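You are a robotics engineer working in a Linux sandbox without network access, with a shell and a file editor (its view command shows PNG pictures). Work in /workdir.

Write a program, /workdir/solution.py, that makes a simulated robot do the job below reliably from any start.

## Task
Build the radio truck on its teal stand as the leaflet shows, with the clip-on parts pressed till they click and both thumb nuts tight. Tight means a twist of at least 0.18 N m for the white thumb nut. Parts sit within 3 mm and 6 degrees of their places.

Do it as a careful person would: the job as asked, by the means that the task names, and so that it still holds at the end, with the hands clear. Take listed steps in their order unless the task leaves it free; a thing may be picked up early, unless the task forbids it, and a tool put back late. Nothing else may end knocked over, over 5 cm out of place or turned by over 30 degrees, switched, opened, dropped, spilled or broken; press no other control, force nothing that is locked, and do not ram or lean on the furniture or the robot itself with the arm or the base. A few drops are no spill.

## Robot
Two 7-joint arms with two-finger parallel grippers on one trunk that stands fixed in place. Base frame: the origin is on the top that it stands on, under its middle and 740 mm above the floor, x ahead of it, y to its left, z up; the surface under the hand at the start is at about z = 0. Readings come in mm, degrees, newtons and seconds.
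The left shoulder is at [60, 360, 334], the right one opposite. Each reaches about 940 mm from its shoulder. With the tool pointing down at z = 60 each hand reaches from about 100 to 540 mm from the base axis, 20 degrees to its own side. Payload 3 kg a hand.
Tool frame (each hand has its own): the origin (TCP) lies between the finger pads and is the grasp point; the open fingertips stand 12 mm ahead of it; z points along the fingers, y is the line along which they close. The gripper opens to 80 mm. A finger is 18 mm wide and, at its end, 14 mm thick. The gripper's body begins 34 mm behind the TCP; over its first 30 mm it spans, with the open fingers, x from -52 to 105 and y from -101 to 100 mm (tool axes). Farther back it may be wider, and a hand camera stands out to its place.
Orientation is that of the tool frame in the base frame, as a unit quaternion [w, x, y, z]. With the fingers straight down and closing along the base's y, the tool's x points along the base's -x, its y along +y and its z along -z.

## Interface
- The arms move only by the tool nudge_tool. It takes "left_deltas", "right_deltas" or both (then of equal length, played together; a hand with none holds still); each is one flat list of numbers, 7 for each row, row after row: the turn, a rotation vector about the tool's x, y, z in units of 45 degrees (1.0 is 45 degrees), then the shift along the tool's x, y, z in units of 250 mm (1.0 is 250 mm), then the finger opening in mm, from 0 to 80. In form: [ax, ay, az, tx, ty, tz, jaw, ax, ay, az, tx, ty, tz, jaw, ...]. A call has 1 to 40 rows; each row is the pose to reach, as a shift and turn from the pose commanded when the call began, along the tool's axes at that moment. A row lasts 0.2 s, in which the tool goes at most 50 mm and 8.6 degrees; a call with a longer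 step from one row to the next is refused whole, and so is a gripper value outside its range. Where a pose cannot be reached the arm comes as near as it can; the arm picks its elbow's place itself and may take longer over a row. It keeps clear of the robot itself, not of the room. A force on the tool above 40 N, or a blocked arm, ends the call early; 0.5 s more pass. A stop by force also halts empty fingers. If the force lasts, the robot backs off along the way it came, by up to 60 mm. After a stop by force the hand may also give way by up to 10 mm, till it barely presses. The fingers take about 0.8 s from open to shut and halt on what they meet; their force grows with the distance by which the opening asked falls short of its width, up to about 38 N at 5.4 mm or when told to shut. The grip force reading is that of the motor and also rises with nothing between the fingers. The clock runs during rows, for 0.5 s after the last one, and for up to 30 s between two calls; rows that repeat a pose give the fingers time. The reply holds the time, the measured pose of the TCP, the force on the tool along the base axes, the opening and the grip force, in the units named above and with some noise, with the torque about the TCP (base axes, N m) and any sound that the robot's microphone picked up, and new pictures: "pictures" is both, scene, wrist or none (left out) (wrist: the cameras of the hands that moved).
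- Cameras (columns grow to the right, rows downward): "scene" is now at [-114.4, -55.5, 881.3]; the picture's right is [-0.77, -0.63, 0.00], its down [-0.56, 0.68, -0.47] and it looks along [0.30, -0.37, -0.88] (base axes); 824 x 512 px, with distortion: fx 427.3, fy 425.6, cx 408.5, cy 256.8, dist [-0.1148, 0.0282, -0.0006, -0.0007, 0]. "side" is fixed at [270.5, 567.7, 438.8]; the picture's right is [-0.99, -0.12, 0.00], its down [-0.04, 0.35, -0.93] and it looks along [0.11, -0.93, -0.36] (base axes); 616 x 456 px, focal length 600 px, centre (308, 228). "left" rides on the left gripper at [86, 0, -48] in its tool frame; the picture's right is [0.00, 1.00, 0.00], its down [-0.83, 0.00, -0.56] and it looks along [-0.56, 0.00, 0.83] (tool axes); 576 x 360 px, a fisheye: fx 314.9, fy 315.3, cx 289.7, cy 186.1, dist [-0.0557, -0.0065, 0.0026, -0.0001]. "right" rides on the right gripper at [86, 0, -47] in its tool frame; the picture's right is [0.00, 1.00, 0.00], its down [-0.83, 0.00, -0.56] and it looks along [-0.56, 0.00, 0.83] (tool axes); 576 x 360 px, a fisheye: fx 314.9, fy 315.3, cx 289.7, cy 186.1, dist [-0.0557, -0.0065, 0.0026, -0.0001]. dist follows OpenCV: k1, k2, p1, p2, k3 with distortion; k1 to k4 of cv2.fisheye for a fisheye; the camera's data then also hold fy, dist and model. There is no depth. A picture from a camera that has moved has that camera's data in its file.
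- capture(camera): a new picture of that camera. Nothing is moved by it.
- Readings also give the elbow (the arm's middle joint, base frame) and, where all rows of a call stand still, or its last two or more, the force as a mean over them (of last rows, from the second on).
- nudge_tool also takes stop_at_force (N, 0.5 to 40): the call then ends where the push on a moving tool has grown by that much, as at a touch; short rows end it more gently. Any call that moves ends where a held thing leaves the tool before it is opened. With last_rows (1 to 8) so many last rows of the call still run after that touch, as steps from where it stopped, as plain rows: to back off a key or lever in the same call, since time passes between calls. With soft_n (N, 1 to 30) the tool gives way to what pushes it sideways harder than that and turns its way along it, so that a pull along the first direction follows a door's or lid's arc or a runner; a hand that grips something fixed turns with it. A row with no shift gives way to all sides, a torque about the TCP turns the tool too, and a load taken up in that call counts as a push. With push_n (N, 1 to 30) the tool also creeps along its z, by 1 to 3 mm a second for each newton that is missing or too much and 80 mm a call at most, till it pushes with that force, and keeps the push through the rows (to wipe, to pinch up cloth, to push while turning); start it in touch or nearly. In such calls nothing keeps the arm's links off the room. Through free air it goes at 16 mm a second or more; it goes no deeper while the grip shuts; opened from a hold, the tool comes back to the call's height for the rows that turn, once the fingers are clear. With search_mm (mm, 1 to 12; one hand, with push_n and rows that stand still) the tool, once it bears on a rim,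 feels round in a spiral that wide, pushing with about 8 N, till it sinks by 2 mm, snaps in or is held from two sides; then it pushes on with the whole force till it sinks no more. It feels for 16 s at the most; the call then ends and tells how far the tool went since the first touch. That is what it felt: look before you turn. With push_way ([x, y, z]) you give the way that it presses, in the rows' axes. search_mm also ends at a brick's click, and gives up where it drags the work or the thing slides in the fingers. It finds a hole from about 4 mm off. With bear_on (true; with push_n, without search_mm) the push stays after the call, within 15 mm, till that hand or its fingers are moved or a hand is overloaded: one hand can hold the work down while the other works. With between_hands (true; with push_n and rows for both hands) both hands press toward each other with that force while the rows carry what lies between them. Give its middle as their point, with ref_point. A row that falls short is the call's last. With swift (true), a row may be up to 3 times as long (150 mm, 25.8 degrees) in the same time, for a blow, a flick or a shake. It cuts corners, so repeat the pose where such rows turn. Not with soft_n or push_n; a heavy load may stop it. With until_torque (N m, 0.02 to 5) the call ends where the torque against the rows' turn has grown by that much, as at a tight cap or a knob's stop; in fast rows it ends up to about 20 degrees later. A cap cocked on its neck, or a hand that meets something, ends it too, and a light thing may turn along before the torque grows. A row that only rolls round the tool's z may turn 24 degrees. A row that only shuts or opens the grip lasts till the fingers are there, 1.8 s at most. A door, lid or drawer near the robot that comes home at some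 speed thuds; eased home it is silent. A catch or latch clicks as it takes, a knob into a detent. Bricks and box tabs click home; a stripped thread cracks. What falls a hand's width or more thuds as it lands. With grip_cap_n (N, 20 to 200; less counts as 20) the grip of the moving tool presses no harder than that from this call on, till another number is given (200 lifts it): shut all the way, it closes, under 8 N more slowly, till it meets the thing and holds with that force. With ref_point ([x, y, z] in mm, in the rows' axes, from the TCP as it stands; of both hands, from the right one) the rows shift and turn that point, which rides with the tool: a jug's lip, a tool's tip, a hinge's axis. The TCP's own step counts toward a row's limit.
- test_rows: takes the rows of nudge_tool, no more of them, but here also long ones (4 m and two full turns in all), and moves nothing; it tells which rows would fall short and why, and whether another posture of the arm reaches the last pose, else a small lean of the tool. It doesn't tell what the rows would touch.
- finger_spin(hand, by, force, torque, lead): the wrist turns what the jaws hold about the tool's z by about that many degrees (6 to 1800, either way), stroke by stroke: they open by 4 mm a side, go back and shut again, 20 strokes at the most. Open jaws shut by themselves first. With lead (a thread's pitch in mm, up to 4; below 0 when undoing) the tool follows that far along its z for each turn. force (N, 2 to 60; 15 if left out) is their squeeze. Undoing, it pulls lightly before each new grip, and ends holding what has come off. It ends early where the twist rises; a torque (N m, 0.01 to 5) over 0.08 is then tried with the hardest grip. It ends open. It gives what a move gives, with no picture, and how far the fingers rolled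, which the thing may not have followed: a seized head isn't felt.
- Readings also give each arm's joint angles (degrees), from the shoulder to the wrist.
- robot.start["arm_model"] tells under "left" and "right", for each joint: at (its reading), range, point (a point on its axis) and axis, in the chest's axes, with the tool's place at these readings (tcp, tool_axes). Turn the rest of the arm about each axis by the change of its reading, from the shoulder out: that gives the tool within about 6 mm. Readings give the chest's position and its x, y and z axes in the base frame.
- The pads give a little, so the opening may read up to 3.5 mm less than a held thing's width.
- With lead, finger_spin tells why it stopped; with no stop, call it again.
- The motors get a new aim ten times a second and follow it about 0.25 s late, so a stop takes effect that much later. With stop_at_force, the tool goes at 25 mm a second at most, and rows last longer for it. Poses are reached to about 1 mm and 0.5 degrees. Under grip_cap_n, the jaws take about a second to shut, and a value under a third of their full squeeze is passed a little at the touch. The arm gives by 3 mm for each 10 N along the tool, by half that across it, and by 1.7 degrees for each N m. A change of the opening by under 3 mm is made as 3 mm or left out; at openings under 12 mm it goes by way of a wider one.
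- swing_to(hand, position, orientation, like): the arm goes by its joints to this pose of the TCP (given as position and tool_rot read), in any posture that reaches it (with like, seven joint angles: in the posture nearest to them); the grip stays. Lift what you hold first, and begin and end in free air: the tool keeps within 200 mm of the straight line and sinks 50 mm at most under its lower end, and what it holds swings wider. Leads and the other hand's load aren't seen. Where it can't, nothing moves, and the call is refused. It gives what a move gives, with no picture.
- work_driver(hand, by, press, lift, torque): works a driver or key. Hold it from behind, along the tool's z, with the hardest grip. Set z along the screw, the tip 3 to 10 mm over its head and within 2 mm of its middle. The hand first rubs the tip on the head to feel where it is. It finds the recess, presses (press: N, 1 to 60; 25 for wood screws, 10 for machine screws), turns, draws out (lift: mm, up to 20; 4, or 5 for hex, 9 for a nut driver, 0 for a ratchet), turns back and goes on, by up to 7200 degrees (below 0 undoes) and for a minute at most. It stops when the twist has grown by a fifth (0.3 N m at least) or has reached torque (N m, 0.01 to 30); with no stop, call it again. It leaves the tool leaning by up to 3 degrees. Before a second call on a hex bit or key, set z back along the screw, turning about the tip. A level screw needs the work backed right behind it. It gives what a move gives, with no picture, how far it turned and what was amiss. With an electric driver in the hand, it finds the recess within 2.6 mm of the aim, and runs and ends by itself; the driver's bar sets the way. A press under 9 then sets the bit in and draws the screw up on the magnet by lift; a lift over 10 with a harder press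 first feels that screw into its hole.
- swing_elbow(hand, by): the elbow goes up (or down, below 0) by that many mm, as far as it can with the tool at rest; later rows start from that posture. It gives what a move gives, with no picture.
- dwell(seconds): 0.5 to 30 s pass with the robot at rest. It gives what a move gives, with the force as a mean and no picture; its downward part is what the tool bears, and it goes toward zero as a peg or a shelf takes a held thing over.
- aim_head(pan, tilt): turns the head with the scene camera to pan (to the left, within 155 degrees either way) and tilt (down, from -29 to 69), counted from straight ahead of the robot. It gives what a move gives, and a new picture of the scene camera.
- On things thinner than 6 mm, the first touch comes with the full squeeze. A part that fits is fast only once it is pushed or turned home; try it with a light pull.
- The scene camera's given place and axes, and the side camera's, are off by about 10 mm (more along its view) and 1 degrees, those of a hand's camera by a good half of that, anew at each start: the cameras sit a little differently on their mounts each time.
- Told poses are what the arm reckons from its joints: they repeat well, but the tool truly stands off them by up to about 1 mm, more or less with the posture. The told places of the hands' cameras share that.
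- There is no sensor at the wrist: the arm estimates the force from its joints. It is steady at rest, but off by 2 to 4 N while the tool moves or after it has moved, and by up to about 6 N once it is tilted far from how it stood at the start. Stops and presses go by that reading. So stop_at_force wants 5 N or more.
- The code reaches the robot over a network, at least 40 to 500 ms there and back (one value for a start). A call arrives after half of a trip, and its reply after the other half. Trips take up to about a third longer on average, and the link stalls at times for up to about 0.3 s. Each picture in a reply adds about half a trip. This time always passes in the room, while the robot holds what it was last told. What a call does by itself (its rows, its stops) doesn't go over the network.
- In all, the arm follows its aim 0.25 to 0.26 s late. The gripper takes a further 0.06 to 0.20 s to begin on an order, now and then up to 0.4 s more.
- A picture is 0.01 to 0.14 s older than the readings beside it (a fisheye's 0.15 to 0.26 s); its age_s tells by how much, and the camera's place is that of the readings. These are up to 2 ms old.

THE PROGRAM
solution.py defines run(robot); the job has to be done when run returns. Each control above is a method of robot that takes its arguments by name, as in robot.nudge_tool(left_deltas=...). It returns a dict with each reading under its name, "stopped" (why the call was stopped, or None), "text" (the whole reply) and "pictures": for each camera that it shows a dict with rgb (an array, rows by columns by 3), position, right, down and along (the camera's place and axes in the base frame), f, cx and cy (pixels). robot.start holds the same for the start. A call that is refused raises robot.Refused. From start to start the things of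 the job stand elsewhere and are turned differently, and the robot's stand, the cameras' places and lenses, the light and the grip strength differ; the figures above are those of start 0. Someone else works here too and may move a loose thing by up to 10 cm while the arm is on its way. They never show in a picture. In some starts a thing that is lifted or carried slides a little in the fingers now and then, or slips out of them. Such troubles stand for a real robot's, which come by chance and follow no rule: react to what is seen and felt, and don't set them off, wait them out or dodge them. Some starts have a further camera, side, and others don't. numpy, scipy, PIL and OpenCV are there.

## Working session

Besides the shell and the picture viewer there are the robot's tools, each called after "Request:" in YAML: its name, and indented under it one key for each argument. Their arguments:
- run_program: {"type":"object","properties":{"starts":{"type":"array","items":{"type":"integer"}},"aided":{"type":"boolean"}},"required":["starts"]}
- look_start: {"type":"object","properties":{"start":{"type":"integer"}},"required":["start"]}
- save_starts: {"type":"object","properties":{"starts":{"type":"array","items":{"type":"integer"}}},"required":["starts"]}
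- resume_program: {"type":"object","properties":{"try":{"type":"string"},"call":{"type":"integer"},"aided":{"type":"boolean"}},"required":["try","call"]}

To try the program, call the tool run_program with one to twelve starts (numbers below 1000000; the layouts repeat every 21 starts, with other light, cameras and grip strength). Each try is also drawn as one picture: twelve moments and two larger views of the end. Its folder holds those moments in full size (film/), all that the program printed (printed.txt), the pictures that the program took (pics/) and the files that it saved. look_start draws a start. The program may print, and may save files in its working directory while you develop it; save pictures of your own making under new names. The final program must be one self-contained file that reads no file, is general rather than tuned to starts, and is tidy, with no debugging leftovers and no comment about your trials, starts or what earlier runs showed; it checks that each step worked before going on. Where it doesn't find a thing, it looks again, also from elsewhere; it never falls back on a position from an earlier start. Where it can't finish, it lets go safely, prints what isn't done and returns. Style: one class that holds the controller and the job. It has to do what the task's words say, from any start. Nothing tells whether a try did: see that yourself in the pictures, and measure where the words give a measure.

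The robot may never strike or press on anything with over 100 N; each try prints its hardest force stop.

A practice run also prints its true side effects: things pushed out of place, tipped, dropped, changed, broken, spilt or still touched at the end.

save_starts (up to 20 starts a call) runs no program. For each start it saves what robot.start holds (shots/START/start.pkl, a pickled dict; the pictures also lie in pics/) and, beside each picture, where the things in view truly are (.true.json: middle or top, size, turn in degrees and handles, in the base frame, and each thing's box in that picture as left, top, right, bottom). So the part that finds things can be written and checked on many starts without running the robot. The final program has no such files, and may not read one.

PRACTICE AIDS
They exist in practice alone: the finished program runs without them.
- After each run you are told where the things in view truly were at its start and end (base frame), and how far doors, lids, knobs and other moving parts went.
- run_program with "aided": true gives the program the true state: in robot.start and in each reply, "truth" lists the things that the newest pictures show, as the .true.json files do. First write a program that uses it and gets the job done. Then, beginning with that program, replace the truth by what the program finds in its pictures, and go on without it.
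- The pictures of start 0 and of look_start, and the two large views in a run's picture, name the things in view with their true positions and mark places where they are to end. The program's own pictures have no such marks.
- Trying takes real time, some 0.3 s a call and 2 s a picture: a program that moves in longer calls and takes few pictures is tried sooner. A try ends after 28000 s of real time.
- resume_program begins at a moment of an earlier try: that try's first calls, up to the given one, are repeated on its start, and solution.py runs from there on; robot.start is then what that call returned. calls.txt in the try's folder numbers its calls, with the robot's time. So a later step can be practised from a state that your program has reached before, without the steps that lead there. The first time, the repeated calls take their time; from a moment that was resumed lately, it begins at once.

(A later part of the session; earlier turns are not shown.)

```bash
cd /workdir; cat src/30_vision.py; cat dev/wrap.py
```

```text
# ---------------------------------------------------------------- pictures

def grey_of(rgb):
    """The colour that the grey table has in a picture."""
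    pixels = rgb[::4, ::4].reshape(-1, 3) + np.float32(1)
    shares = pixels / pixels.mean(1, keepdims=True)
    plain = np.ptp(shares, axis=1) <= max(0.45, np.percentile(np.ptp(shares, axis=1), 20))
    return np.median(shares[plain], 0) * np.median(pixels[plain])


def make_view(picture, correction):
    """A picture with its lens and its camera's frame, as told and as corrected."""
    told = shift(*picture["position"])
    u, _, v = np.linalg.svd(np.array([picture["right"], picture["down"], picture["along"]], float).T)
    told[:3, :3] = u @ v
    rgb = np.asarray(picture["rgb"])
    smooth = cv2.GaussianBlur(rgb.astype(np.float32), (0, 0), 0.6)
    return Record(rgb=rgb, smooth=smooth, grey=grey_of(rgb), told=told, frame=told @ correction, blockers=[], fields={},
                  focal=np.array([picture["f"], picture.get("fy", picture["f"])]),
                  centre=np.array([picture["cx"], picture["cy"]]), bend=np.array(picture["dist"], float))


def bent(view, angle):
    k, square = view.bend, angle * angle
    return 1 + square * (k[0] + square * (k[1] + square * (k[2] + square * k[3])))


def project(view, points):
    """Pixels of points in a hand camera's fisheye picture."""
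    local = (points - view.frame[:3, 3]) @ view.frame[:3, :3]
    radius = np.hypot(local[..., 0], local[..., 1]) + 1e-9
    angle = np.minimum(np.arctan2(radius, local[..., 2]), 1.45)
    return local[..., :2] * (angle * bent(view, angle) / radius)[..., None] * view.focal + view.centre


def rays(view, pixels):
    flat = (np.asarray(pixels, float) - view.centre) / view.focal
    radius = norm(flat, axis=-1) + 1e-9
    angle = radius
    for _ in range(10):
        angle = radius / bent(view, angle)
    local = np.concatenate([flat * (np.sin(angle) / radius)[..., None], np.cos(angle)[..., None]], -1)
    return local @ view.frame[:3, :3].T


def on_level(view, pixels, height):
    ways = rays(view, pixels)
    return view.frame[:3, 3] + ways * ((height - view.frame[2, 3]) / ways[..., 2:])


def in_picture(view, pixels, margin=3):
    height, width = view.rgb.shape[:2]
    x, y = abs(pixels[..., 0] - width / 2), abs(pixels[..., 1] - height / 2)
    return (x < width / 2 - margin) & (y < height / 2 - margin) & (x * x + y * y < (0.545 * width - margin) ** 2)


def sample(image, pixels):
    pixels = np.asarray(pixels, np.float32)
    flat = pixels.reshape(-1, pixels.shape[-2], 2)
    values = cv2.remap(image, flat[..., 0], flat[..., 1], cv2.INTER_LINEAR, borderMode=cv2.BORDER_REPLICATE)
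    return values.reshape(pixels.shape[:-1] + image.shape[2:])


def seen_edges(view, shape, frame, others=(), most=700):
    """The shape's edges that this picture shows past the fingers and the other (shape, frame) pairs."""
    eye = view.frame[:3, 3]
    points, tangents = outline(shape, frame, eye, most)
    keep = np.flatnonzero(in_picture(view, project(view, points), 5))
    for other, place in list(view.blockers) + list(others):
        keep = keep[~hidden(other, place, points[keep], eye)]
    return points[keep], tangents[keep]


def find_edges(view, points, tangents, reach):
    """For each edge point: pixels to the picture's nearest edge, how sure that is, and pixels per mm of motion."""
    pixels = project(view, points)
    along = unit(project(view, points + 0.1 * tangents) - pixels)
    across = along[:, ::-1] * [-1, 1]
    gain = np.stack([((project(view, points + 0.05 * way) - pixels) * across).sum(1) / 0.05 for way in np.eye(3)], 1)
    steps = np.arange(-reach - 1, reach + 1.01, 0.5)
    line = pixels[:, None] + across[:, None] * steps[:, None]
    profile = sum(sample(view.smooth, line + k * along[:, None]) for k in (-1.2, 0, 1.2)) / 3
    slope = norm(profile[:, 2:] - profile[:, :-2], axis=2)
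    middle = slope[:, 1:-1]
    merit = np.sqrt(middle) * (middle >= slope[:, :-2]) * (middle >= slope[:, 2:]) * np.exp(-(steps[2:-2] / reach) ** 2)
    best, rows = merit.argmax(1) + 1, np.arange(len(points))
    before, peak, after = slope[rows, best - 1], slope[rows, best], slope[rows, best + 1]
    offset = steps[best + 1] + 0.25 * (before - after) / np.minimum(before - 2 * peak + after, -1e-6)
    found = (merit.max(1) > 0) & in_picture(view, pixels, reach + 2)
    return np.where(found, offset, 0), found * peak ** 2 / (peak ** 2 + 49), gain


def robust_step(slopes, offsets, weights, stiffness, pull, reach):
    """Least-squares step that discounts stray edges and is held back by a prior."""
    step = np.zeros(slopes.shape[1])
    for _ in range(6):
        weight = weights / (1 + ((offsets - slopes @ step) / max(0.5, reach / 4)) ** 2) ** 2
        step = np.linalg.solve(slopes.T @ (slopes * weight[:, None]) + stiffness,
                               slopes.T @ (weight * offsets) + stiffness @ pull)
    return step


def fit(views, members, frame, spread, axes=np.eye(3), others=(), reaches=(5, 3, 2, 2, 1.5)):
    """Moves a rigid group of (shape, offset) members till its edges lie on the pictures' edges.

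    spread says how far the frame may be off, in shifts along and turns about the given axes."""
    basis = np.kron(np.eye(2), axes)
    stiffness = 3 * basis @ np.diag(np.array(spread, float) ** -2) @ basis.T
    start, edges = frame, []
    for index, reach in enumerate(reaches):
        if index % 2 == 0:
            edges = []
            for view in views:
                for shape, offset in members:
                    rest = [(s, frame @ o) for s, o in members if o is not offset] + list(others)
                    points, tangents = seen_edges(view, shape, frame @ offset, rest)
                    if len(points):
                        edges.append((view, apply(inv(frame), points), tangents @ frame[:3, :3]))
        if not edges:
            return frame
        rows = []
        for view, points, tangents in edges:
            points = apply(frame, points)
            zoom = np.clip(230 / norm(points.mean(0) - view.frame[:3, 3]), 1, max(1, reach / 2))
            offsets, weights, gain = find_edges(view, points, tangents @ frame[:3, :3].T, round(2 * reach * zoom) / 2)
            rows.append(np.c_[gain, np.radians(np.cross(points - frame[:3, 3], gain)), offsets, weights])
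        rows = np.vstack(rows)
        pull = np.r_[start[:3, 3] - frame[:3, 3], untwist(start @ inv(frame))[3:]]
        frame = moved(frame, robust_step(rows[:, :6], rows[:, 6], rows[:, 7], stiffness, pull, reach))
    return frame


def edge_field(image, floor=1.5):
    """Per pixel, how surely a thin edge passes, as a vector at twice the angle of its normal."""
    dx, dy = cv2.Sobel(image, cv2.CV_32F, 1, 0, scale=1 / 8), cv2.Sobel(image, cv2.CV_32F, 0, 1, scale=1 / 8)
    mix = np.full((1, 3), 1 / 3, np.float32)
    xx, yy, xy = (cv2.GaussianBlur(cv2.transform(a * b, mix), (0, 0), 0.7) for a, b in ((dx, dx), (dy, dy), (dx, dy)))
    vectors = cv2.merge([xx - yy, 2 * xy])
    energy = cv2.magnitude(xx - yy, 2 * xy) + 1e-6
    slope = np.sqrt(energy)
    ridge = np.maximum(slope - 0.8 * cv2.GaussianBlur(slope, (0, 0), 3), 0) ** 2
    noise = max(0.5, floor * float(np.median(slope[::3, ::3]))) ** 2
    return vectors * (ridge / (ridge + noise) / energy)[..., None]


def field_of(view, blur=0.0):
    if blur not in view.fields:
        view.fields[blur] = cv2.GaussianBlur(field_of(view), (0, 0), blur) if blur else edge_field(view.smooth)
    return view.fields[blur]


def edge_support(view, points, tangents, blur=0.0, shifts=np.zeros((1, 3))):
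    """For each shift and edge point, how well the picture bears that edge out (-1 to 1)."""
    along = unit(project(view, points + 0.1 * tangents) - project(view, points))
    wanted = np.c_[along[:, 1] ** 2 - along[:, 0] ** 2, -2 * along[:, 0] * along[:, 1]].astype(np.float32)
    pixels = project(view, points + shifts[:, None])
    return np.einsum("spk,pk->sp", sample(field_of(view, blur), pixels), wanted) * in_picture(view, pixels)


def support(views, shape, frame, others=(), slack=0):
    """The share of the shape's visible edges that the pictures bear out within the slack, and how many points that rests on."""
    shifts = slack * np.vstack([np.zeros(3), np.eye(3), -np.eye(3)])[:7 if slack else 1]
    values = [edge_support(view, *edges, shifts=shifts).max(0) for view in views
              for edges in [seen_edges(view, shape, frame, others, 400)] if len(edges[0])]
    return (float(np.concatenate(values).mean()), sum(map(len, values))) if values else (0.0, 0)


def search(views, shape, frame, span, turns, others=(), step=1.5):
    """The best fitting frame among level shifts within the span and the given turns about the shape's middle."""
    line = np.arange(-span, span + 0.01, step)
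    shifts = np.array([[x, y, 0] for x in line for y in line])
    middle = shift(*apply(frame, shape.middle))
    best = -np.inf, frame
    for angles in turns:
        place = middle @ twist(np.r_[0, 0, 0, angles]) @ inv(middle) @ frame
        total = np.zeros(len(shifts))
        for view in views:
            points, tangents = seen_edges(view, shape, place, others, 220)
            if len(points):
                blur = round(0.9 * step * view.focal[0] / norm(middle[:3, 3] - view.frame[:3, 3])) / 2
                total += edge_support(view, points, tangents, blur, shifts).sum(1) / (len(points) + 20)
        if total.max() > best[0]:
            best = total.max(), shift(*shifts[total.argmax()]) @ place
    return best[1]


def imprint(view, shape, frame):
    """The edges that the picture shows on a held shape, as points and directions in the tool's frame."""
    field, eye = field_of(view), view.frame[:3, 3]
    pixels = np.argwhere(norm(field, axis=2) > 0.7)[::2, ::-1]
    pixels = pixels[in_picture(view, pixels, 4)]
    enter, leave = cast(shape, apply(inv(frame), eye), rays(view, pixels) @ frame[:3, :3])
    depth = np.where(enter < leave + 4, enter, np.inf).min(1)
    pixels, depth = pixels[np.isfinite(depth)], depth[np.isfinite(depth), None]
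    angles = np.arctan2(*field[pixels[:, 1], pixels[:, 0]].T[::-1]) / 2
    points, further = (eye + depth * rays(view, pixels + step * np.c_[-np.sin(angles), np.cos(angles)]) for step in (0, 1))
    keep = np.flatnonzero(~np.any([hidden(*blocker, points, eye) for blocker in view.blockers], 0))
    keep = keep[::len(keep) // 300 + 1]
    return apply(inv(view.tool), points[keep]), unit(further - points)[keep] @ view.tool[:3, :3]


def best_slide(view, marks, middle, angles, step, count, blur):
    """Of the slides and turns between the pads round the middle one, the likeliest for these marks, and how well it fits."""
    slides = middle[:3, 3] + step * np.mgrid[-count:count + 1, :1, -count:count + 1].reshape(3, -1).T
    moves = slides @ view.tool[:3, :3].T
    doubts = norm(moves[:, :2], axis=1) / 30 + np.maximum(moves[:, 2] / 15, -moves[:, 2] / 100)
    found = []
    for angle in untwist(middle)[4] + angles:
        frame = view.tool @ turn("y", angle)
        scores = edge_support(view, apply(frame, marks[0]), marks[1] @ frame[:3, :3].T, blur, moves).mean(1)
        scores *= np.maximum(1 - doubts - abs(angle) / 90, 0)
        found.append((shift(*slides[scores.argmax()]) @ turn("y", angle), scores.max()))
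    return max(found, key=lambda each: each[1])


def track(view, marks):
    """How a held thing with this imprint has slid in the tool's frame, and how well the picture bears that out."""
    still = best_slide(view, marks, np.eye(4), np.arange(-1, 1.1, 0.5), 0.25, 2, 0)[1]
    rough = best_slide(view, marks, np.eye(4), np.arange(-24, 25, 3), 1, 11, 1.5)[0]
    slide, score = best_slide(view, marks, rough, np.arange(-3, 3.1, 0.75), 0.3, 4, 0)
    return (slide, score) if score > max(0.2, still + 0.1) else (np.eye(4), still)


def teal_blob(rgb):
    """The pixels of the largest teal patch."""
    hue, colourful, bright = cv2.split(cv2.cvtColor(np.ascontiguousarray(rgb), cv2.COLOR_RGB2HSV))
    mask = ((abs(hue.astype(int) - 90) < 12) & (colourful > 85) & (bright > 20)).astype(np.uint8)
    count, labels, stats, _ = cv2.connectedComponentsWithStats(cv2.morphologyEx(mask, cv2.MORPH_OPEN, np.ones((3, 3))))
    return np.argwhere(labels == 1 + stats[1:, 4].argmax())[:, ::-1] if count > 1 else np.zeros((0, 2))


def head_ray(picture, pixel):
    lens = np.array([[picture["f"], 0, picture["cx"]], [0, picture.get("fy", picture["f"]), picture["cy"]], [0, 0, 1]])
    flat = cv2.undistortPoints(np.array([[pixel]], float), lens, np.array(picture.get("dist", [0] * 5), float))
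    return np.r_[flat.ravel(), 1] @ np.array([picture["right"], picture["down"], picture["along"]])


def rough_mount(views, stand):
    """The camera's correction and the stand's frame that match the stand's teal outline in the pictures."""
    ways = np.array([[np.cos(angle), np.sin(angle)] for angle in np.arange(16) * np.pi / 8])
    blobs = [teal_blob(view.rgb) for view in views]
    extents = [(blob @ ways.T).max(0) for blob in blobs]
    middle = np.median([on_level(view, blob.mean(0), 12) for view, blob in zip(views, blobs)], 0)

    def misfit(values):
        corners = apply(shift(*values[6:8]) @ turn("z", values[8]), stand.corners[:16])
        for view in views:
            view.frame = view.told @ twist(values)
        misses = [(project(view, corners) @ ways.T).max(0) - extent for view, extent in zip(views, extents)]
        return np.concatenate(misses + [values[:3] / 8, values[3:6]])

    best = min((least_squares(misfit, np.r_[np.zeros(6), middle[:2], yaw], loss="soft_l1") for yaw in (-150, -90, -30)),
               key=lambda result: result.cost).x
    return twist(best), shift(*best[6:8]) @ turn("z", best[8])


def pad_edges(view):
    """Points and directions (base frame) along the edges of both finger pads."""
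    ends = PAD_EDGES + [0, view.opening / 2, 0]
    starts, stops = apply(view.tool, np.vstack([ends, ends * [1, -1, 1]])).transpose(1, 0, 2)
    return np.linspace(starts, stops, 10).reshape(-1, 3), np.tile(unit(stops - starts), (10, 1))


def match_pads(views, correction):
    """The camera's correction, shifted across its view so that the finger pads fall on their edges in the pictures."""
    shifts, scores = np.mgrid[-7:7.1:0.5, -7:7.1:0.5, 0:1].reshape(3, -1).T, 0
    for view in views:
        view.frame = view.told @ correction
        scores += edge_support(view, *pad_edges(view), 1.0, -shifts @ view.frame[:3, :3].T).sum(1)
    return correction @ shift(*shifts[scores.argmax()])


def fit_mount(views, shape, frame, correction, reaches, pads=True):
    """Refines the camera's correction and an upright shape's frame together, on the edges of the shape and the pads."""
    stiffness = 3 * np.diag(np.array([6, 6, 6, 1, 1, 1, 20, 20, 0.5, 10.0]) ** -2)
    for reach in reaches:
        rows = []
        for view in views:
            view.frame = view.told @ correction
            for (points, tangents), free in [(seen_edges(view, shape, frame), 1)] + [(pad_edges(view), 0)] * pads:
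                offsets, weights, gain = find_edges(view, points, tangents, reach)
                axes, turning = view.frame[:3, :3], np.radians(np.cross(points - view.frame[:3, 3], gain))
                yawing = np.radians(np.cross(points - frame[:3, 3], gain))[:, 2]
                rows.append(np.c_[-gain @ axes, -turning @ axes, free * gain, free * yawing, offsets, weights * (3 - 2 * free)])
        rows, pull = np.vstack(rows), np.r_[-untwist(correction), 0, 0, -frame[2, 3], 0]
        step = robust_step(rows[:, :10], rows[:, 10], rows[:, 11], stiffness, pull, reach)
        correction, frame = correction @ twist(step), moved(frame, np.r_[step[6:9], 0, 0, step[9]])
    for view in views:
        view.frame = view.told @ correction
    return correction, frame


def find_mount(views, shape):
    """The camera's correction and the stand's frame, from pictures that show the stand."""
    correction, frame = rough_mount(views, shape)
    correction, frame = fit_mount(views, shape, frame, correction, (6, 4, 3), pads=False)
    frame = max((frame, frame @ turn("z", 180)), key=lambda each: support(views, shape, each)[0])
    return fit_mount(views, shape, frame, match_pads(views, correction), (6, 5, 4, 3, 2, 2, 2, 1.5))
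"development wrapper: logs calls and pictures"
from sol import *
import pickle,time,traceback,copy,glob
np.set_printoptions(suppress=True,precision=2,linewidth=200)
def strip(v):
    return Record(**{k:x for k,x in vars(v).items() if k not in('smooth','fields')})
def dress(v):
    if v.rgb.ndim<3: v.rgb=cv2.imdecode(v.rgb,1)
    v.smooth=cv2.GaussianBlur(v.rgb.astype(np.float32),(0,0),0.6); v.fields={}; return v
def fmt(x):
    if isinstance(x,(float,np.floating)): return '%.2f'%x
    if isinstance(x,(tuple,list,np.ndarray)): return '['+' '.join(('%.1f'%y if len(x)>2 else fmt(y)) if isinstance(y,(float,np.floating)) else fmt(y) for y in x)+']'
    return str(x)
class Dev(TruckBuilder):
    quiet=(); loud=False
    def __init__(s,robot):
        s.t0=time.time(); s.n=0; s.trace=[]; s.truth=[]; s.views=[]
        if 'left' not in robot.start.get('pictures',{}) or 'right' not in robot.start['pictures']: robot.start['pictures']=pickle.load(open('/workdir/shots/0/start.pkl','rb'))['pictures']
        super().__init__(robot)
    def note(s,*a):
        if a[0] not in s.quiet: s.log(s.n,*map(fmt,a))
    def log(s,*a):
        if s.loud: print(*a)
        else:
            with open('log.txt','a') as f: print(*a,file=f)
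    def call(s,control,**k):
        try: r=super().call(control,**k)
        except InterruptedError:
            s.n+=1; s.log(s.n,'  SLIP',s.state['stopped'],[l for l in s.state['text'].splitlines() if l.startswith('heard')]); raise
        except s.robot.Refused as e:
            s.trace.append('x'); s.refusals=getattr(s,'refusals',0)+1; s.log(s.n,'  refused',control,k.get('hand'),str(e)[:150]); raise
        s.n+=1; s.trace.append(control[0] if k.get('pictures','none')=='none' else 'P')
        if r.get('truth'): s.truth=r['truth']
        if r['stopped']: s.log(s.n,'  stopped',control[:5],r['stopped'][:95].replace('stopped in row','row').replace('the force on the tool changed by as much as was asked','touch').split(';')[0])
        for l in r['text'].splitlines():
            if l.startswith('heard'): s.log(s.n,'  ',l)
        return r
    def arrived(s,arm,goal):
        ok=super().arrived(arm,goal)
        if not ok and not s.state['stopped']: s.note('  short',arm.name,s.tool(arm)[:3,3],s.tool(arm)[:3,3]-goal[:3,3],apart(s.tool(arm),goal)[1],s.joints(arm).round().astype(int).tolist(),[l[l.find('('):][:90] for l in s.state['text'].splitlines() if 'short' in l or 'reach' in l][:1])
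        return ok
    def set_room(s,*a): s.room=a; super().set_room(*a)
    def look(s,arm):
        v=super().look(arm); v.hand=arm.name; v.n=s.n; w=strip(v); w.truth=s.truth; w.rgb=cv2.imencode('.png',np.ascontiguousarray(v.rgb))[1]
        w.things=[(p.kind,p.frame.copy() if p.state!='held' else s.tool([a for a in s.arms if a.load is p][0])@inv(p.grip),p.state) for p in s.parts+[s.stand] if p.state!='lost']
        with open('views.pkl','ab') as f: pickle.dump(w,f)
        return v
    def save(s):
        parts=[{k:(x if k!='views' else [v.n for v in x]) for k,x in vars(p).items() if k not in('shape','carrier')} for p in s.parts]
        arms=[dict(top=a.top,slant=a.slant,jaw=a.jaw,correction=a.correction,aim=a.aim,camera=a.camera,load=[i for i,p in enumerate(s.parts) if p is a.load]) for a in s.arms]
        pickle.dump(dict(n=s.n,parts=parts,arms=arms,stand=s.stand.frame,room=s.room,extra=getattr(s,'extra',None),parents=getattr(s,'parents',[]),failures=[(a.name,g) for a,g in s.failures],joints=[s.joints(a) for a in s.arms]),open('state%d.pkl'%s.n,'wb'))
    def load(s,run,n):
        d=pickle.load(open(glob.glob(f'/workdir/runs/{run}*/state{n}.pkl')[0],'rb')); s.n=d['n']; s.set_stand(d['stand']); s.set_room(*(d['room'] if len(d['room'])==3 else (d['room'][0],[(c[:,0].min(),c[:,1].min(),c[:,1].max()) for c in d['room'][2].corners.reshape(-1,8,3)],d['room'][1]))); s.extra=d['extra']; s.parents=d.get('parents',[])+[(run,n)]; s.saved=d
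        pool={v.n:v for r,m in s.parents for v in views_of(r) if v.n<=m}; get=lambda v:(v if hasattr(v,'smooth') else dress(v)) if not isinstance(v,int) else get(pool[v])
        s.failures=[(s.arms[a=='right'],g) for a,g in d.get('failures',[])]
        for p,(kind,carrier,place) in zip(d['parts'],STEPS):
            q=Record(**{'home':p['state']=='fitted','frame':None,**p}); q.shape=s.kit[kind]; q.carrier=next(x for x in s.parts+[s.stand] if x.kind==carrier); q.seat=shift(*place); q.step=len(s.parts); q.views=[get(v) for v in p.get('views',[])]; s.parts.append(q)
        for a,x in zip(s.arms,d['arms']):
            vars(a).update(x); a.load=s.parts[x['load'][0]] if x['load'] else None
    def fit_part(s,p):
        if p.home: return True
        s.note('--',p.kind,'%.0fs'%(time.time()-s.t0)); return super().fit_part(p)
    def attempt(s,*a):
        s.save(); return super().attempt(*a)
    def finish(s):
        import resource; print('calls',s.n,'%.0f s'%(time.time()-s.t0),'cpu %.0f'%time.process_time(),'MB',resource.getrusage(0).ru_maxrss//1000)
    def part(s,kind,i=0): return [p for p in s.parts if p.kind==kind][i]
    def force(s,arm): return np.array(s.state[arm.name+'_contact_force'],float)
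def views_of(run):
    f=glob.glob(f'/workdir/runs/{run}*/views.pkl'); out=[]
    if not f: return out
    f=open(f[0],'rb')
    while True:
        try: x=pickle.load(f)
        except EOFError: return out
        out+=x if isinstance(x,list) else [x]
def runner(body,cls=Dev):
    def run(robot):
        b=cls(robot)
        try: body(b)
        except Exception: print(traceback.format_exc()[-900:])
        b.finish()
    return run
```

```bash
cd /workdir; cat src/45_grip.py; cat dev/off.py dev/ed.py dev/t_all.py; sed -n 1,176p src/10_geo.py | grep -n "^def \|^class \|^[A-Z_]* ="
```

```text
# ---------------------------------------------------------------- ways to hold a part, and room for the hand

# Where the pads may pinch a part: the point between them, the heading of their line, its length and a cost.
PINCHES = {
    "chassis": [((x, 0, 7), 0, 51.8, 0.1 + abs(x) / 120) for x in (0, -20, 20, -36, 36, -48, 48)],
    "motor": [((3, 3.4, 13), 0, 32.4, 0.2), ((0, 1, 13), 90, 16.8, 0)],
    "battery": [((x, 0, 11), 0, 26.2, abs(x) / 40) for x in (0, -10, 10)] + [((0, 0, 11), 90, 45.2, 0.2)],
    "receiver": [((0, 0, 10), 0, 31.6, 0), ((0, 0, 10), 90, 21.6, 0.1)],
    "geared axle": [((0, s * 43, 0), 90, 55.2, 0) for s in BOTH],
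    "plain axle": [((0, 43, 0), 90, 55.2, 0)],
    "bumper": [((-4, 0, 7), 0, 57.6, 0.3), ((-10, 0, 7), 0, 57.6, 0.2), ((4, 0, 7), 0, 52, 0)]
              + [((-4.2, y, 7), 90, 24.3, 0.4) for y in (-17, 0, 17)],
    "bull bar": [((10, 0, 7), 0, 57.2, 0.2), ((-4, 0, 5), 0, 51.8, 0), ((12.8, 0, 22), 0, 39.2, 0.8)]
                + [((4.4, y, 5), 90, 24.8, 0.5) for y in (-17, 0, 17)],
    "body": [((x, 0, 10), 0, 55.4, abs(x - 10) / 120) for x in (10, -10, 30, -30)] + [((55, 0, 24), 0, 55.4, 0.4)],
    "spare wheel": [((0, 0, 10), 0, 53.6, 0)],
    "nut": [((0, 0, 8), 0, 25.8, 0)],
    "roll bar": [((0, 0, z), 0, 50.6, cost) for z, cost in ((30, 0), (38, 0.1), (46, 0.3))] + [((0, 0, 5), 0, 53.6, 0.5)],
    "seat": [((0, 0, 8), 0, 33.8, 0), ((-8, 0, 18), 0, 33.4, 0.6), ((0, 0, 7), 90, 25.8, 0.8)],
    "exhaust": [((0, 0, z), 0, 14, cost) for z, cost in ((17, 0), (23, 0.1), (10, 0.2))],
    "aerial": [((0, 0, 86), 0, 5.8, 0.2), ((0, 0, 11), 0, 13.8, 0)],
    "cab": [((x, 0, z), 0, 53.6, cost) for x in (0, -8) for z, cost in ((28, 0), (36, 0.1))] + [((0, 0, 17), 90, 69.4, 0.8)],
    "beacon": [((0, 0, 8), 0, 14.6, 0)],
}
# Parts that are held by a soft tyre, which gives by up to 20 mm in the grip.
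AXLES = ("geared axle", "plain axle")
# Where the fingertips may press a part home: the point, the radius of a small top there, and the fingers' opening.
PRESSES = {
    "motor": [((0, 1, 19.6), 0, 0)], "receiver": [((0, 0, 16), 0, 0)],
    "bumper": [((-1, 0, 12), 0, 0)], "bull bar": [((12.8, 0, 37.8), 0, 0)], "roll bar": [((0, 0, 58.3), 0, 0)],
    "seat": [((6, 0, 11.6), 0, 0)], "exhaust": [((0, 0, 41.9), 4, 0)], "aerial": [((0, 0, 91.2), 3, 0)],
    "cab": [((-14, 0, 48.3), 0, 0)], "beacon": [((0, 0, 15.4), 6, 0)],
}
# The gap on each side of the part, the margin round the fingers, and what so little room costs.
TAKING = ((8, 5, 0), (6, 3, 0.15), (4, 2, 0.5), (3, 1, 1.2))
LEAVING = ((4, 3, 0), (2.5, 2, 0.2), (2, 0, 1.0))
TOUCHING = ((0, 3, 0), (0, 1, 0.6))


def thinned(solids, spacing):
    shape = make_shape(solids, spacing)
    return np.vstack([shape.edges, thinned_points(shape.skin, spacing)])


FINGER = thinned(hand_solids(0)[2:4], 4.5)
PALM = thinned(hand_solids(0)[4:6] + hand_solids(0)[7:], 12)


def make_holds(shape, pinches):
    """The tool frames, in the part's frame, at which the hand can hold it, with their widths, costs and bearings."""
    holds = []
    for point, heading, width, cost in pinches:
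        hand = make_hull(hand_solids(width + 2))
        hand.planes[hand.first[4]:, 3] -= 2
        for flip, lean in np.ndindex(2, 45):
            angle = (lean * 8 + 180) % 360 - 180
            for side, depth in [(side, depth) for side in (0, -4.5, 4.5) for depth in (4, 7, 9.5)]:
                frame = shift(*point) @ turn("z", heading + 180 * flip) @ DOWN @ turn("y", angle) @ shift(side, 0, -depth)
                holds.append((frame, width, cost + abs(side) / 25 + (depth - 4) ** 2 / 70, heading * 90 + flip * 45 + lean, hand))
    frames, widths, costs, bearings, hands = zip(*holds)
    return Record(frames=np.array(frames), widths=np.array(widths), costs=np.array(costs), bearings=np.array(bearings),
                  hands=hands, shape=shape)


def touch_frames(presses):
    """The tool frames and openings with which the fingertips rest on these points: a small top under one, else their low edge."""
    frames, openings = [], []
    for point, radius, opening in presses:
        for yaw, lean in np.ndindex(2 if opening else 12, 9):
            angle = 9 * lean - 36
            tip = (0, 6, -12) if radius else (8.5 * np.sign(angle), 0, -12)
            frames.append(shift(z=radius * np.tan(np.radians(abs(angle)))) @ shift(*point) @ turn("z", yaw * (180 if opening else 30))
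                          @ DOWN @ turn("y", angle) @ shift(*tip))
            openings.append(opening)
    return np.array(frames), np.array(openings, float)


def give(frame, force):
    """How far beyond the frame the tool has to aim to push down with that force; the arm is softest along the tool."""
    return 0.18 * force * ([0, 0, -1] - frame[2, 2] * frame[:3, 2])


def peck_places():
    """Level shifts that cover the doubt about where the studs are, from the middle out and now and then back there."""
    def ring(radius, first, step):
        return [radius * turn("z", angle)[:3, 0] for angle in range(first, 360, step)]

    middle = [np.zeros(3)]
    return middle + ring(1.6, 0, 120) + middle + ring(1.6, 60, 120) + ring(2.8, 30, 60) + ring(3.2, 0, 60) + middle


def hold_fits(holds, index):
    """Whether the shut hand touches the part with its pads alone."""
    return depths(holds.hands[index], apply(inv(holds.frames[index]), holds.shape.skin)).min() > 0


def make_relief(things, fixtures, spots, slant=np.zeros(2)):
    """The height of the fixtures and of the (shape, frame) things over each mm of the table round the spots.

    Heights are taken along lines that lean by the slant (mm aside for each mm up)."""
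    reach = 190 + 200 * abs(slant)
    low = spots.min(0) - reach
    size = ((spots.max(0) + reach - low) // 4 + 1).astype(int)
    origins = np.c_[low + 2 + 4 * np.mgrid[:size[0], :size[1]].reshape(2, -1).T + 400 * slant, np.full(size.prod(), 400)]
    heights = []
    for batch in np.array_split(origins, len(origins) // 5000 + 1):
        enter, leave = cast(fixtures, batch, -np.r_[slant, 1][None])
        heights.append(np.where((enter < leave) & (leave > 0), np.maximum(400 - enter, 0), 0).max(1))
    heights = np.kron(np.concatenate(heights).reshape(size), np.ones((4, 4))).astype(np.float32)
    for shape, frame in things:
        points = apply(frame, np.vstack([shape.skin, shape.edges]))
        cells = (points[:, :2] - points[:, 2:] * slant - low).astype(int)
        inside = ((cells >= 0) & (cells < heights.shape)).all(1)
        np.maximum.at(heights, tuple(cells[inside].T), points[inside, 2])
    return Record(low=low, slant=slant, widened={0: cv2.morphologyEx(heights, cv2.MORPH_CLOSE, np.ones((3, 3)))})


def headroom(relief, frames, points, margin):
    """For each frame, how high its lowest points stay over all that lies within the margin of them."""
    if margin not in relief.widened:
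        kernel = cv2.getStructuringElement(cv2.MORPH_ELLIPSE, (2 * margin + 1,) * 2)
        relief.widened[margin] = cv2.dilate(relief.widened[0], kernel)
    points = points @ frames[:, :3, :3].transpose(0, 2, 1) + frames[:, None, :3, 3]
    cells = (points[..., :2] - points[..., 2:] * relief.slant - relief.low).astype(int)
    return (points[..., 2] - relief.widened[margin][cells[..., 0], cells[..., 1]]).min(1)


def tilt_costs(frames):
    """What it costs that the tool leans; inf where it leans too far or its fingers would not close level."""
    tilts = np.degrees(np.arccos(np.clip(-frames[..., 2, 2], -1, 1)))
    return np.where((tilts < 75) & (abs(frames[..., 2, 1]) < 0.45) & (frames[..., 2, 3] > 12), (tilts / 50) ** 2, np.inf)


def room_costs(relief, frames, widths, levels):
    """For a hand let down from above to each frame: what its room costs (inf if it has none), and the gap to open by."""
    size, widths = frames.shape[:-2], np.broadcast_to(widths, frames.shape[:-2]).ravel()
    frames = frames.reshape(-1, 4, 4)
    costs, gaps = np.full(len(frames), np.inf), np.zeros(len(frames))
    chosen = np.flatnonzero(np.isfinite(tilt_costs(frames)))
    for gap, margin, cost in levels:
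        gaps[chosen] = np.minimum(gap, 39.8 - widths[chosen] / 2)
        finger = FINGER + (widths[chosen] / 2 + gaps[chosen])[:, None, None] * [0, 1, 0]
        room = headroom(relief, frames[chosen], np.hstack([finger, finger * [1, -1, 1]]), margin)
        costs[chosen[room > 0.9]] = cost + np.maximum(0, 2.5 - room[room > 0.9]) / 6
        chosen = chosen[room <= 0.9]
    chosen = np.flatnonzero(np.isfinite(costs))
    room = headroom(relief, frames[chosen], PALM, 8)
    costs[chosen] += np.where(room > 3, np.maximum(0, 12 - room) / 18, np.inf)
    return (costs + tilt_costs(frames)).reshape(size), gaps.reshape(size)
from wrap import *
from fake import Fake
def offline(run,n,start=None):
    d=glob.glob(f'/workdir/runs/{run}*')[0]; b=Dev(Fake((start if start is not None else int(d.split('start')[-1]))%21)); b.load(run,n); b.loud=True
    for a in b.arms: b.robot.q[a.name]=PARK.copy()
    b.state.update(b.robot.reply()); return b
def why(b,part,targets,around=None,there=None,lean=180,tag=''):
    h=b.holds[part.kind]; starts=part.frame@part.shape.symmetries; picks,places=starts[:,None]@h.frames,targets[:,None]@h.frames
    ex=np.where(-places[...,2,2]<np.cos(np.radians(lean)),np.inf,0)
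    bd=h.costs+tilt_costs(picks).min(0)+(tilt_costs(places)+ex).min(0); g=np.flatnonzero(np.isfinite(bd))
    sp=lambda F:np.vstack([F[:,:2,3]-part.shape.radius-30,F[:,:2,3]+part.shape.radius+30])
    A=make_relief(b.things(part) if around is None else around,b.fixtures,sp(starts)); B=make_relief(b.things(part) if there is None else there,b.fixtures,sp(targets))
    g=np.random.default_rng(0).permutation(g)[:max(60,2400//len(picks))]
    t,_=room_costs(A,picks[:,g],h.widths[g],TAKING); l,_=room_costs(B,places[:,g],h.widths[g],LEAVING); f=np.array([hold_fits(h,i) for i in g])
    ft,fl=np.isfinite(t).any(0)&f,np.isfinite(l).any(0)&f; s=''
    for a in b.arms:
        s+=' %s pick %d place %d'%(a.name,sum(b.approach(a,picks[:,g[i]],t[:,i],(part.shape,inv(h.frames[g[i]])),PARK) is not None for i in np.flatnonzero(ft)[:20]),sum(b.approach(a,places[:,g[i]],l[:,i],(part.shape,inv(h.frames[g[i]])),PARK) is not None for i in np.flatnonzero(fl)[:20]))
    print(tag,part.kind,part.frame[:3,3].round(),'n',len(g),'take',ft.sum(),'leave',fl.sum(),'all',(ft&fl).sum(),s,flush=True)
def sub(path, *pairs):
    path=path if path.startswith('/') else __import__('glob').glob('/workdir/src/%s*'%path)[0]
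    s=open(path).read()
    for a,b in pairs:
        assert s.count(a)==1,(path,a,s.count(a)); s=s.replace(a,b)
    open(path,'w').write(s)
from t_plan import *
def setup2(n):
    b=setup(n); loose=b.parts; b.parts=[]; rng=np.random.default_rng(n)
    for kind,carrier,place in STEPS:
        c=next(p for p in b.parts+[b.stand] if p.kind==carrier); q=next((q for q in loose if q.kind==kind and q.state=='loose'),None)
        p=Record(kind=kind,shape=b.kit[kind],carrier=c,seat=shift(*place),state='lost',step=len(b.parts))
        if q: q.state='x'; p.frame,p.state=q.frame,'loose'
        b.parts.append(p)
    for p in b.parts:
        while p.state=='lost':
            T=shift(rng.uniform(100,b.stand.frame[0,3]+150),b.stand.frame[1,3]+rng.uniform(-380,300))@turn('z',rng.uniform(0,360)); P=apply(T,p.shape.skin[::10])
            if min(cdist(P[:,:2],apply(f,s.skin[::10])[:,:2]).min() for s,f in b.things())>25 and depths(b.mounts,P).min()>40: p.frame,p.state=T,'loose'
    return b
def sim(n,stop=None):
    b=setup2(n); out=[]; t0=time.time()
    def move(p,pl): out.append('>%s:%s%.1f/%.1f'%(p.kind[:4],pl.arm.name[0],pl.cost,pl.after)); p.frame=pl.rest
    b.move=move; b.clear_site(); out.append('(%.0fs)'%(time.time()-t0))
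    for p in b.parts:
        if p.kind==stop: return b,p
        t=time.time(); pl=b.ready(p)
        if not pl or pl.cost>2.6 or time.time()-t>25: out.append('%s=%s'%(p.kind[:5].upper(),'%s%.1f'%(pl.arm.name[0],pl.cost) if pl else 'XX')+('(%.0fs)'%(time.time()-t) if time.time()-t>25 else ''))
        if not pl: pickle.dump([(q.frame,q.state) for q in b.parts],open(f'/tmp/fail{n}_{[q is p for q in b.parts].index(True)}.pkl','wb'))
        p.frame,p.state=b.seat_frame(p),'fitted'
    print(n,b.stand.frame[:2,3],'%.0fs'%(time.time()-t0),' '.join(out),flush=True)
if __name__=='__main__':
  for n in map(int,sys.argv[1:]): sim(n)
16:def shift(x=0.0, y=0.0, z=0.0):
22:def twist(vector):
29:def untwist(frame):
33:def turn(axis, angle):
37:def moved(frame, step):
44:def apply(frame, points):
48:def unit(vectors):
52:def apart(one, other):
58:def spiral(radius):
64:def box(x0, x1, y0, y1, z0, z1, colour):
68:def slab(outline, y0, y1, colour):
72:def rod(start, end, radius, colour, end_radius=None):
83:def peg(x, y, z0, z1, radius, colour, end_radius=None):
87:def disc(y0, y1, z, radius, colour, end_radius=None):
91:def thinned_points(points, spacing):
95:def make_hull(solids):
106:def make_shape(solids, spacing=1.5):
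140:def depths(shape, points):
145:def cast(shape, origins, ways):
154:def hidden(shape, frame, points, eye):
167:def outline(shape, frame, eye, most=700):
```

```bash
cd /workdir; grep -h " lower \|tipped" runs/052_start*/log.txt runs/055*/log.txt | cut -c1-120 | head -60; sed -n 50,63p src/10_geo.py; ls dev; cat dev/fake.py
```

```text
458 lower 1 4.68 [-3.1 -0.8 -0.1]
460 lower 1 4.18 [-3.1 -1.6 1.6]
462 lower 1 3.78 [-1.0 -0.8 0.2]
468 lower 1 4.24 [-1.9 -3.1 -3.5]
470 lower 1 4.04 [-2.4 -1.8 1.9]
472 lower 1 4.04 [-2.3 -0.9 -0.5]
478 lower 1 4.90 [-2.4 -1.6 -1.5]
480 lower 1 4.00 [-1.8 -1.2 0.0]
482 lower 1 4.00 [-2.0 -7.1 1.2]
560 lower 1 4.81 [1.6 -0.7 1.5]
562 lower 1 5.01 [2.1 -1.7 1.1]
564 lower 1 5.81 [0.1 -2.1 -2.1]
570 lower 1 5.84 [-0.9 -2.5 0.2]
572 lower 1 0.54 [3.4 -2.2 0.8]
573 lower 0 0.84 [4.2 -2.9 1.9]
631 lower 0 0.04 [1.0 0.7 -1.6]
725 lower 6 -0.01 [1.0 0.3 -0.9]
726 tipped [187 150 98 53 56 61 70 61]
727 lower 2 -0.31 [0.6 -0.3 0.0]
788 lower 6 0.45 [0.1 -4.3 1.8]
789 tipped [407 351 304 268 235 211 200 182]
790 lower 2 -0.05 [-1.0 -2.5 -0.9]
1720 lower 36 0.44 [0.0 -0.3 2.0]
1721 tipped [21 4 2 1 1 1 2 4]
1722 lower 0 32.44 [1.8 -0.5 -0.1]
1724 lower 0 28.04 [2.4 -0.3 0.2]
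1726 lower 0 23.74 [0.4 -1.0 0.2]
1732 lower 36 0.75 [1.7 -1.0 -1.1]
1733 tipped [6 10 3 3 3 6 9 9]
1734 lower 0 26.45 [0.2 -0.8 -1.2]
1736 lower 0 23.85 [0.6 -0.3 -0.4]
1738 lower 0 22.85 [0.5 -0.2 -0.1]
1744 lower 36 -0.21 [1.3 -2.4 0.7]
1745 tipped [1 2 5 3 1 7 2 9]
1746 lower 0 15.69 [-0.1 -1.2 0.2]
1748 lower 0 13.39 [0.4 -1.0 -0.5]
1750 lower 0 6.69 [1.9 -0.7 0.8]
1789 lower 36 -0.63 [0.3 -1.8 -0.1]
1790 tipped [0 0 0 0 0 0 0 0]
1791 lower 0 2.97 [0.4 0.3 2.4]
1793 lower 0 0.97 [0.4 0.4 3.0]
1824 lower 22 -0.48 [0.9 -0.9 1.8]
1825 tipped [30 35 32 25 27 28 32 26]
1826 lower 0 6.12 [0.1 -0.8 -0.1]
1828 lower 0 1.62 [0.7 -0.3 3.1]
1830 lower 0 0.22 [1.3 -1.5 -0.9]
1860 lower 6.00 -0.22 [0.5 -2.5 0.0]
1861 tipped [62 68 64 70 66 64 59 66]
250 lower 1 0.04 [0.6 0.1 -1.4]
251 lower 0 0.24 [0.3 0.5 -0.5]
132 lower 1 -0.16 [-1.2 -0.4 0.0]
133 lower 0 0.34 [-1.7 -0.4 0.9]
195 lower 0 1.33 [-0.7 -0.8 0.4]
247 lower 6 -0.49 [0.7 1.4 -0.4]
248 tipped [304 266 222 183 151 116 98 85]
249 lower 2 -0.49 [0.1 1.9 0.4]
271 lower 6 0.02 [-0.5 3.9 0.0]
272 tipped [306 271 205 164 145 124 106 98]
273 lower 2 0.02 [0.7 3.4 0.0]
397 lower 36 -0.06 [-0.3 -0.9 -1.0]


def apart(one, other):
    """Distance and angle between two frames."""
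    step = untwist(inv(one) @ other)
    return norm(step[:3]), norm(step[3:])


def spiral(radius):
    """Level shifts that wind outward to the radius and end in the middle; none for no radius."""
    shares = np.r_[np.arange(1, 25) / 24, 0] if radius else []
    return [shift(*radius * share ** 0.7 * np.array([np.cos(19 * share), np.sin(19 * share)])) for share in shares]


X.pkl
__pycache__
base.py
cam.py
crop.py
data.py
ed.py
ex.py
fake.py
fing.py
fing2.py
fing3.py
fing4.py
fing5.py
full.py
full_view.py
geo.py
held.py
kin.py
lay.py
leaf.py
leaf2.py
lg.sh
models.py
multi.py
off.py
par.json
show.py
sol.py
st_a.pkl
st_b.pkl
sv.py
t_all.py
t_b.py
t_c.py
t_c2.py
t_c3.py
t_d.py
t_e.py
t_fit.py
t_fit2.py
t_fit3.py
t_g.py
t_grip.py
t_grip2.py
t_hand.py
t_j.py
t_kin.py
t_lay.py
t_lay2.py
t_m.py
t_p.py
t_plan.py
t_press.py
t_r.py
t_reach.py
t_s.py
t_stand.py
t_sv.py
t_v.py
t_why.py
t_x.py
wrap.py
xp.py
"kinematic stand-in for the robot, for checking the planners offline"
from sol import *
import pickle
np.set_printoptions(suppress=True,precision=2,linewidth=200)
class Fake:
    class Refused(Exception): pass
    def __init__(s,n):
        s.start=pickle.load(open(f'/workdir/shots/{n}/start.pkl','rb')); s.ch={h:make_chain(s.start,h) for h in('left','right')}
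        s.q={h:np.array(s.start[h+'_joint angles'],float) for h in s.ch}; s.w={h:80. for h in s.ch}; s.log=[]
    def reply(s):
        r={'stopped':None,'text':'','pictures':s.start['pictures']}
        for h in s.ch:
            T=tool_of(s.ch[h],s.q[h])[0]; r[h+'_position']=T[:3,3]; r[h+'_tool_rot']=np.roll(Rotation.from_matrix(T[:3,:3]).as_quat(),1); r[h+'_joint angles']=s.q[h]; r[h+'_gripper_width']=s.w[h]; r[h+'_contact_force']=[0,0,0]
        return r
    def swing_to(s,hand,position,orientation,like): s.q[hand]=np.array(like); s.log.append('S'); return s.reply()
    def nudge_tool(s,**k):
        for h in s.ch:
            if h+'_deltas' in k:
                rows=np.reshape(k[h+'_deltas'],(-1,7)); T=tool_of(s.ch[h],s.q[h])[0]
                s.q[h]=follow(s.ch[h],s.q[h],[T@twist(np.r_[r[3:6]*250,r[:3]*45]) for r in rows])[0][-1]; s.w[h]=rows[-1,6]
        s.log.append('P' if k['pictures']!='none' else 'n'); return s.reply()grep: runs/055*/log.txt: No such file or directory
```

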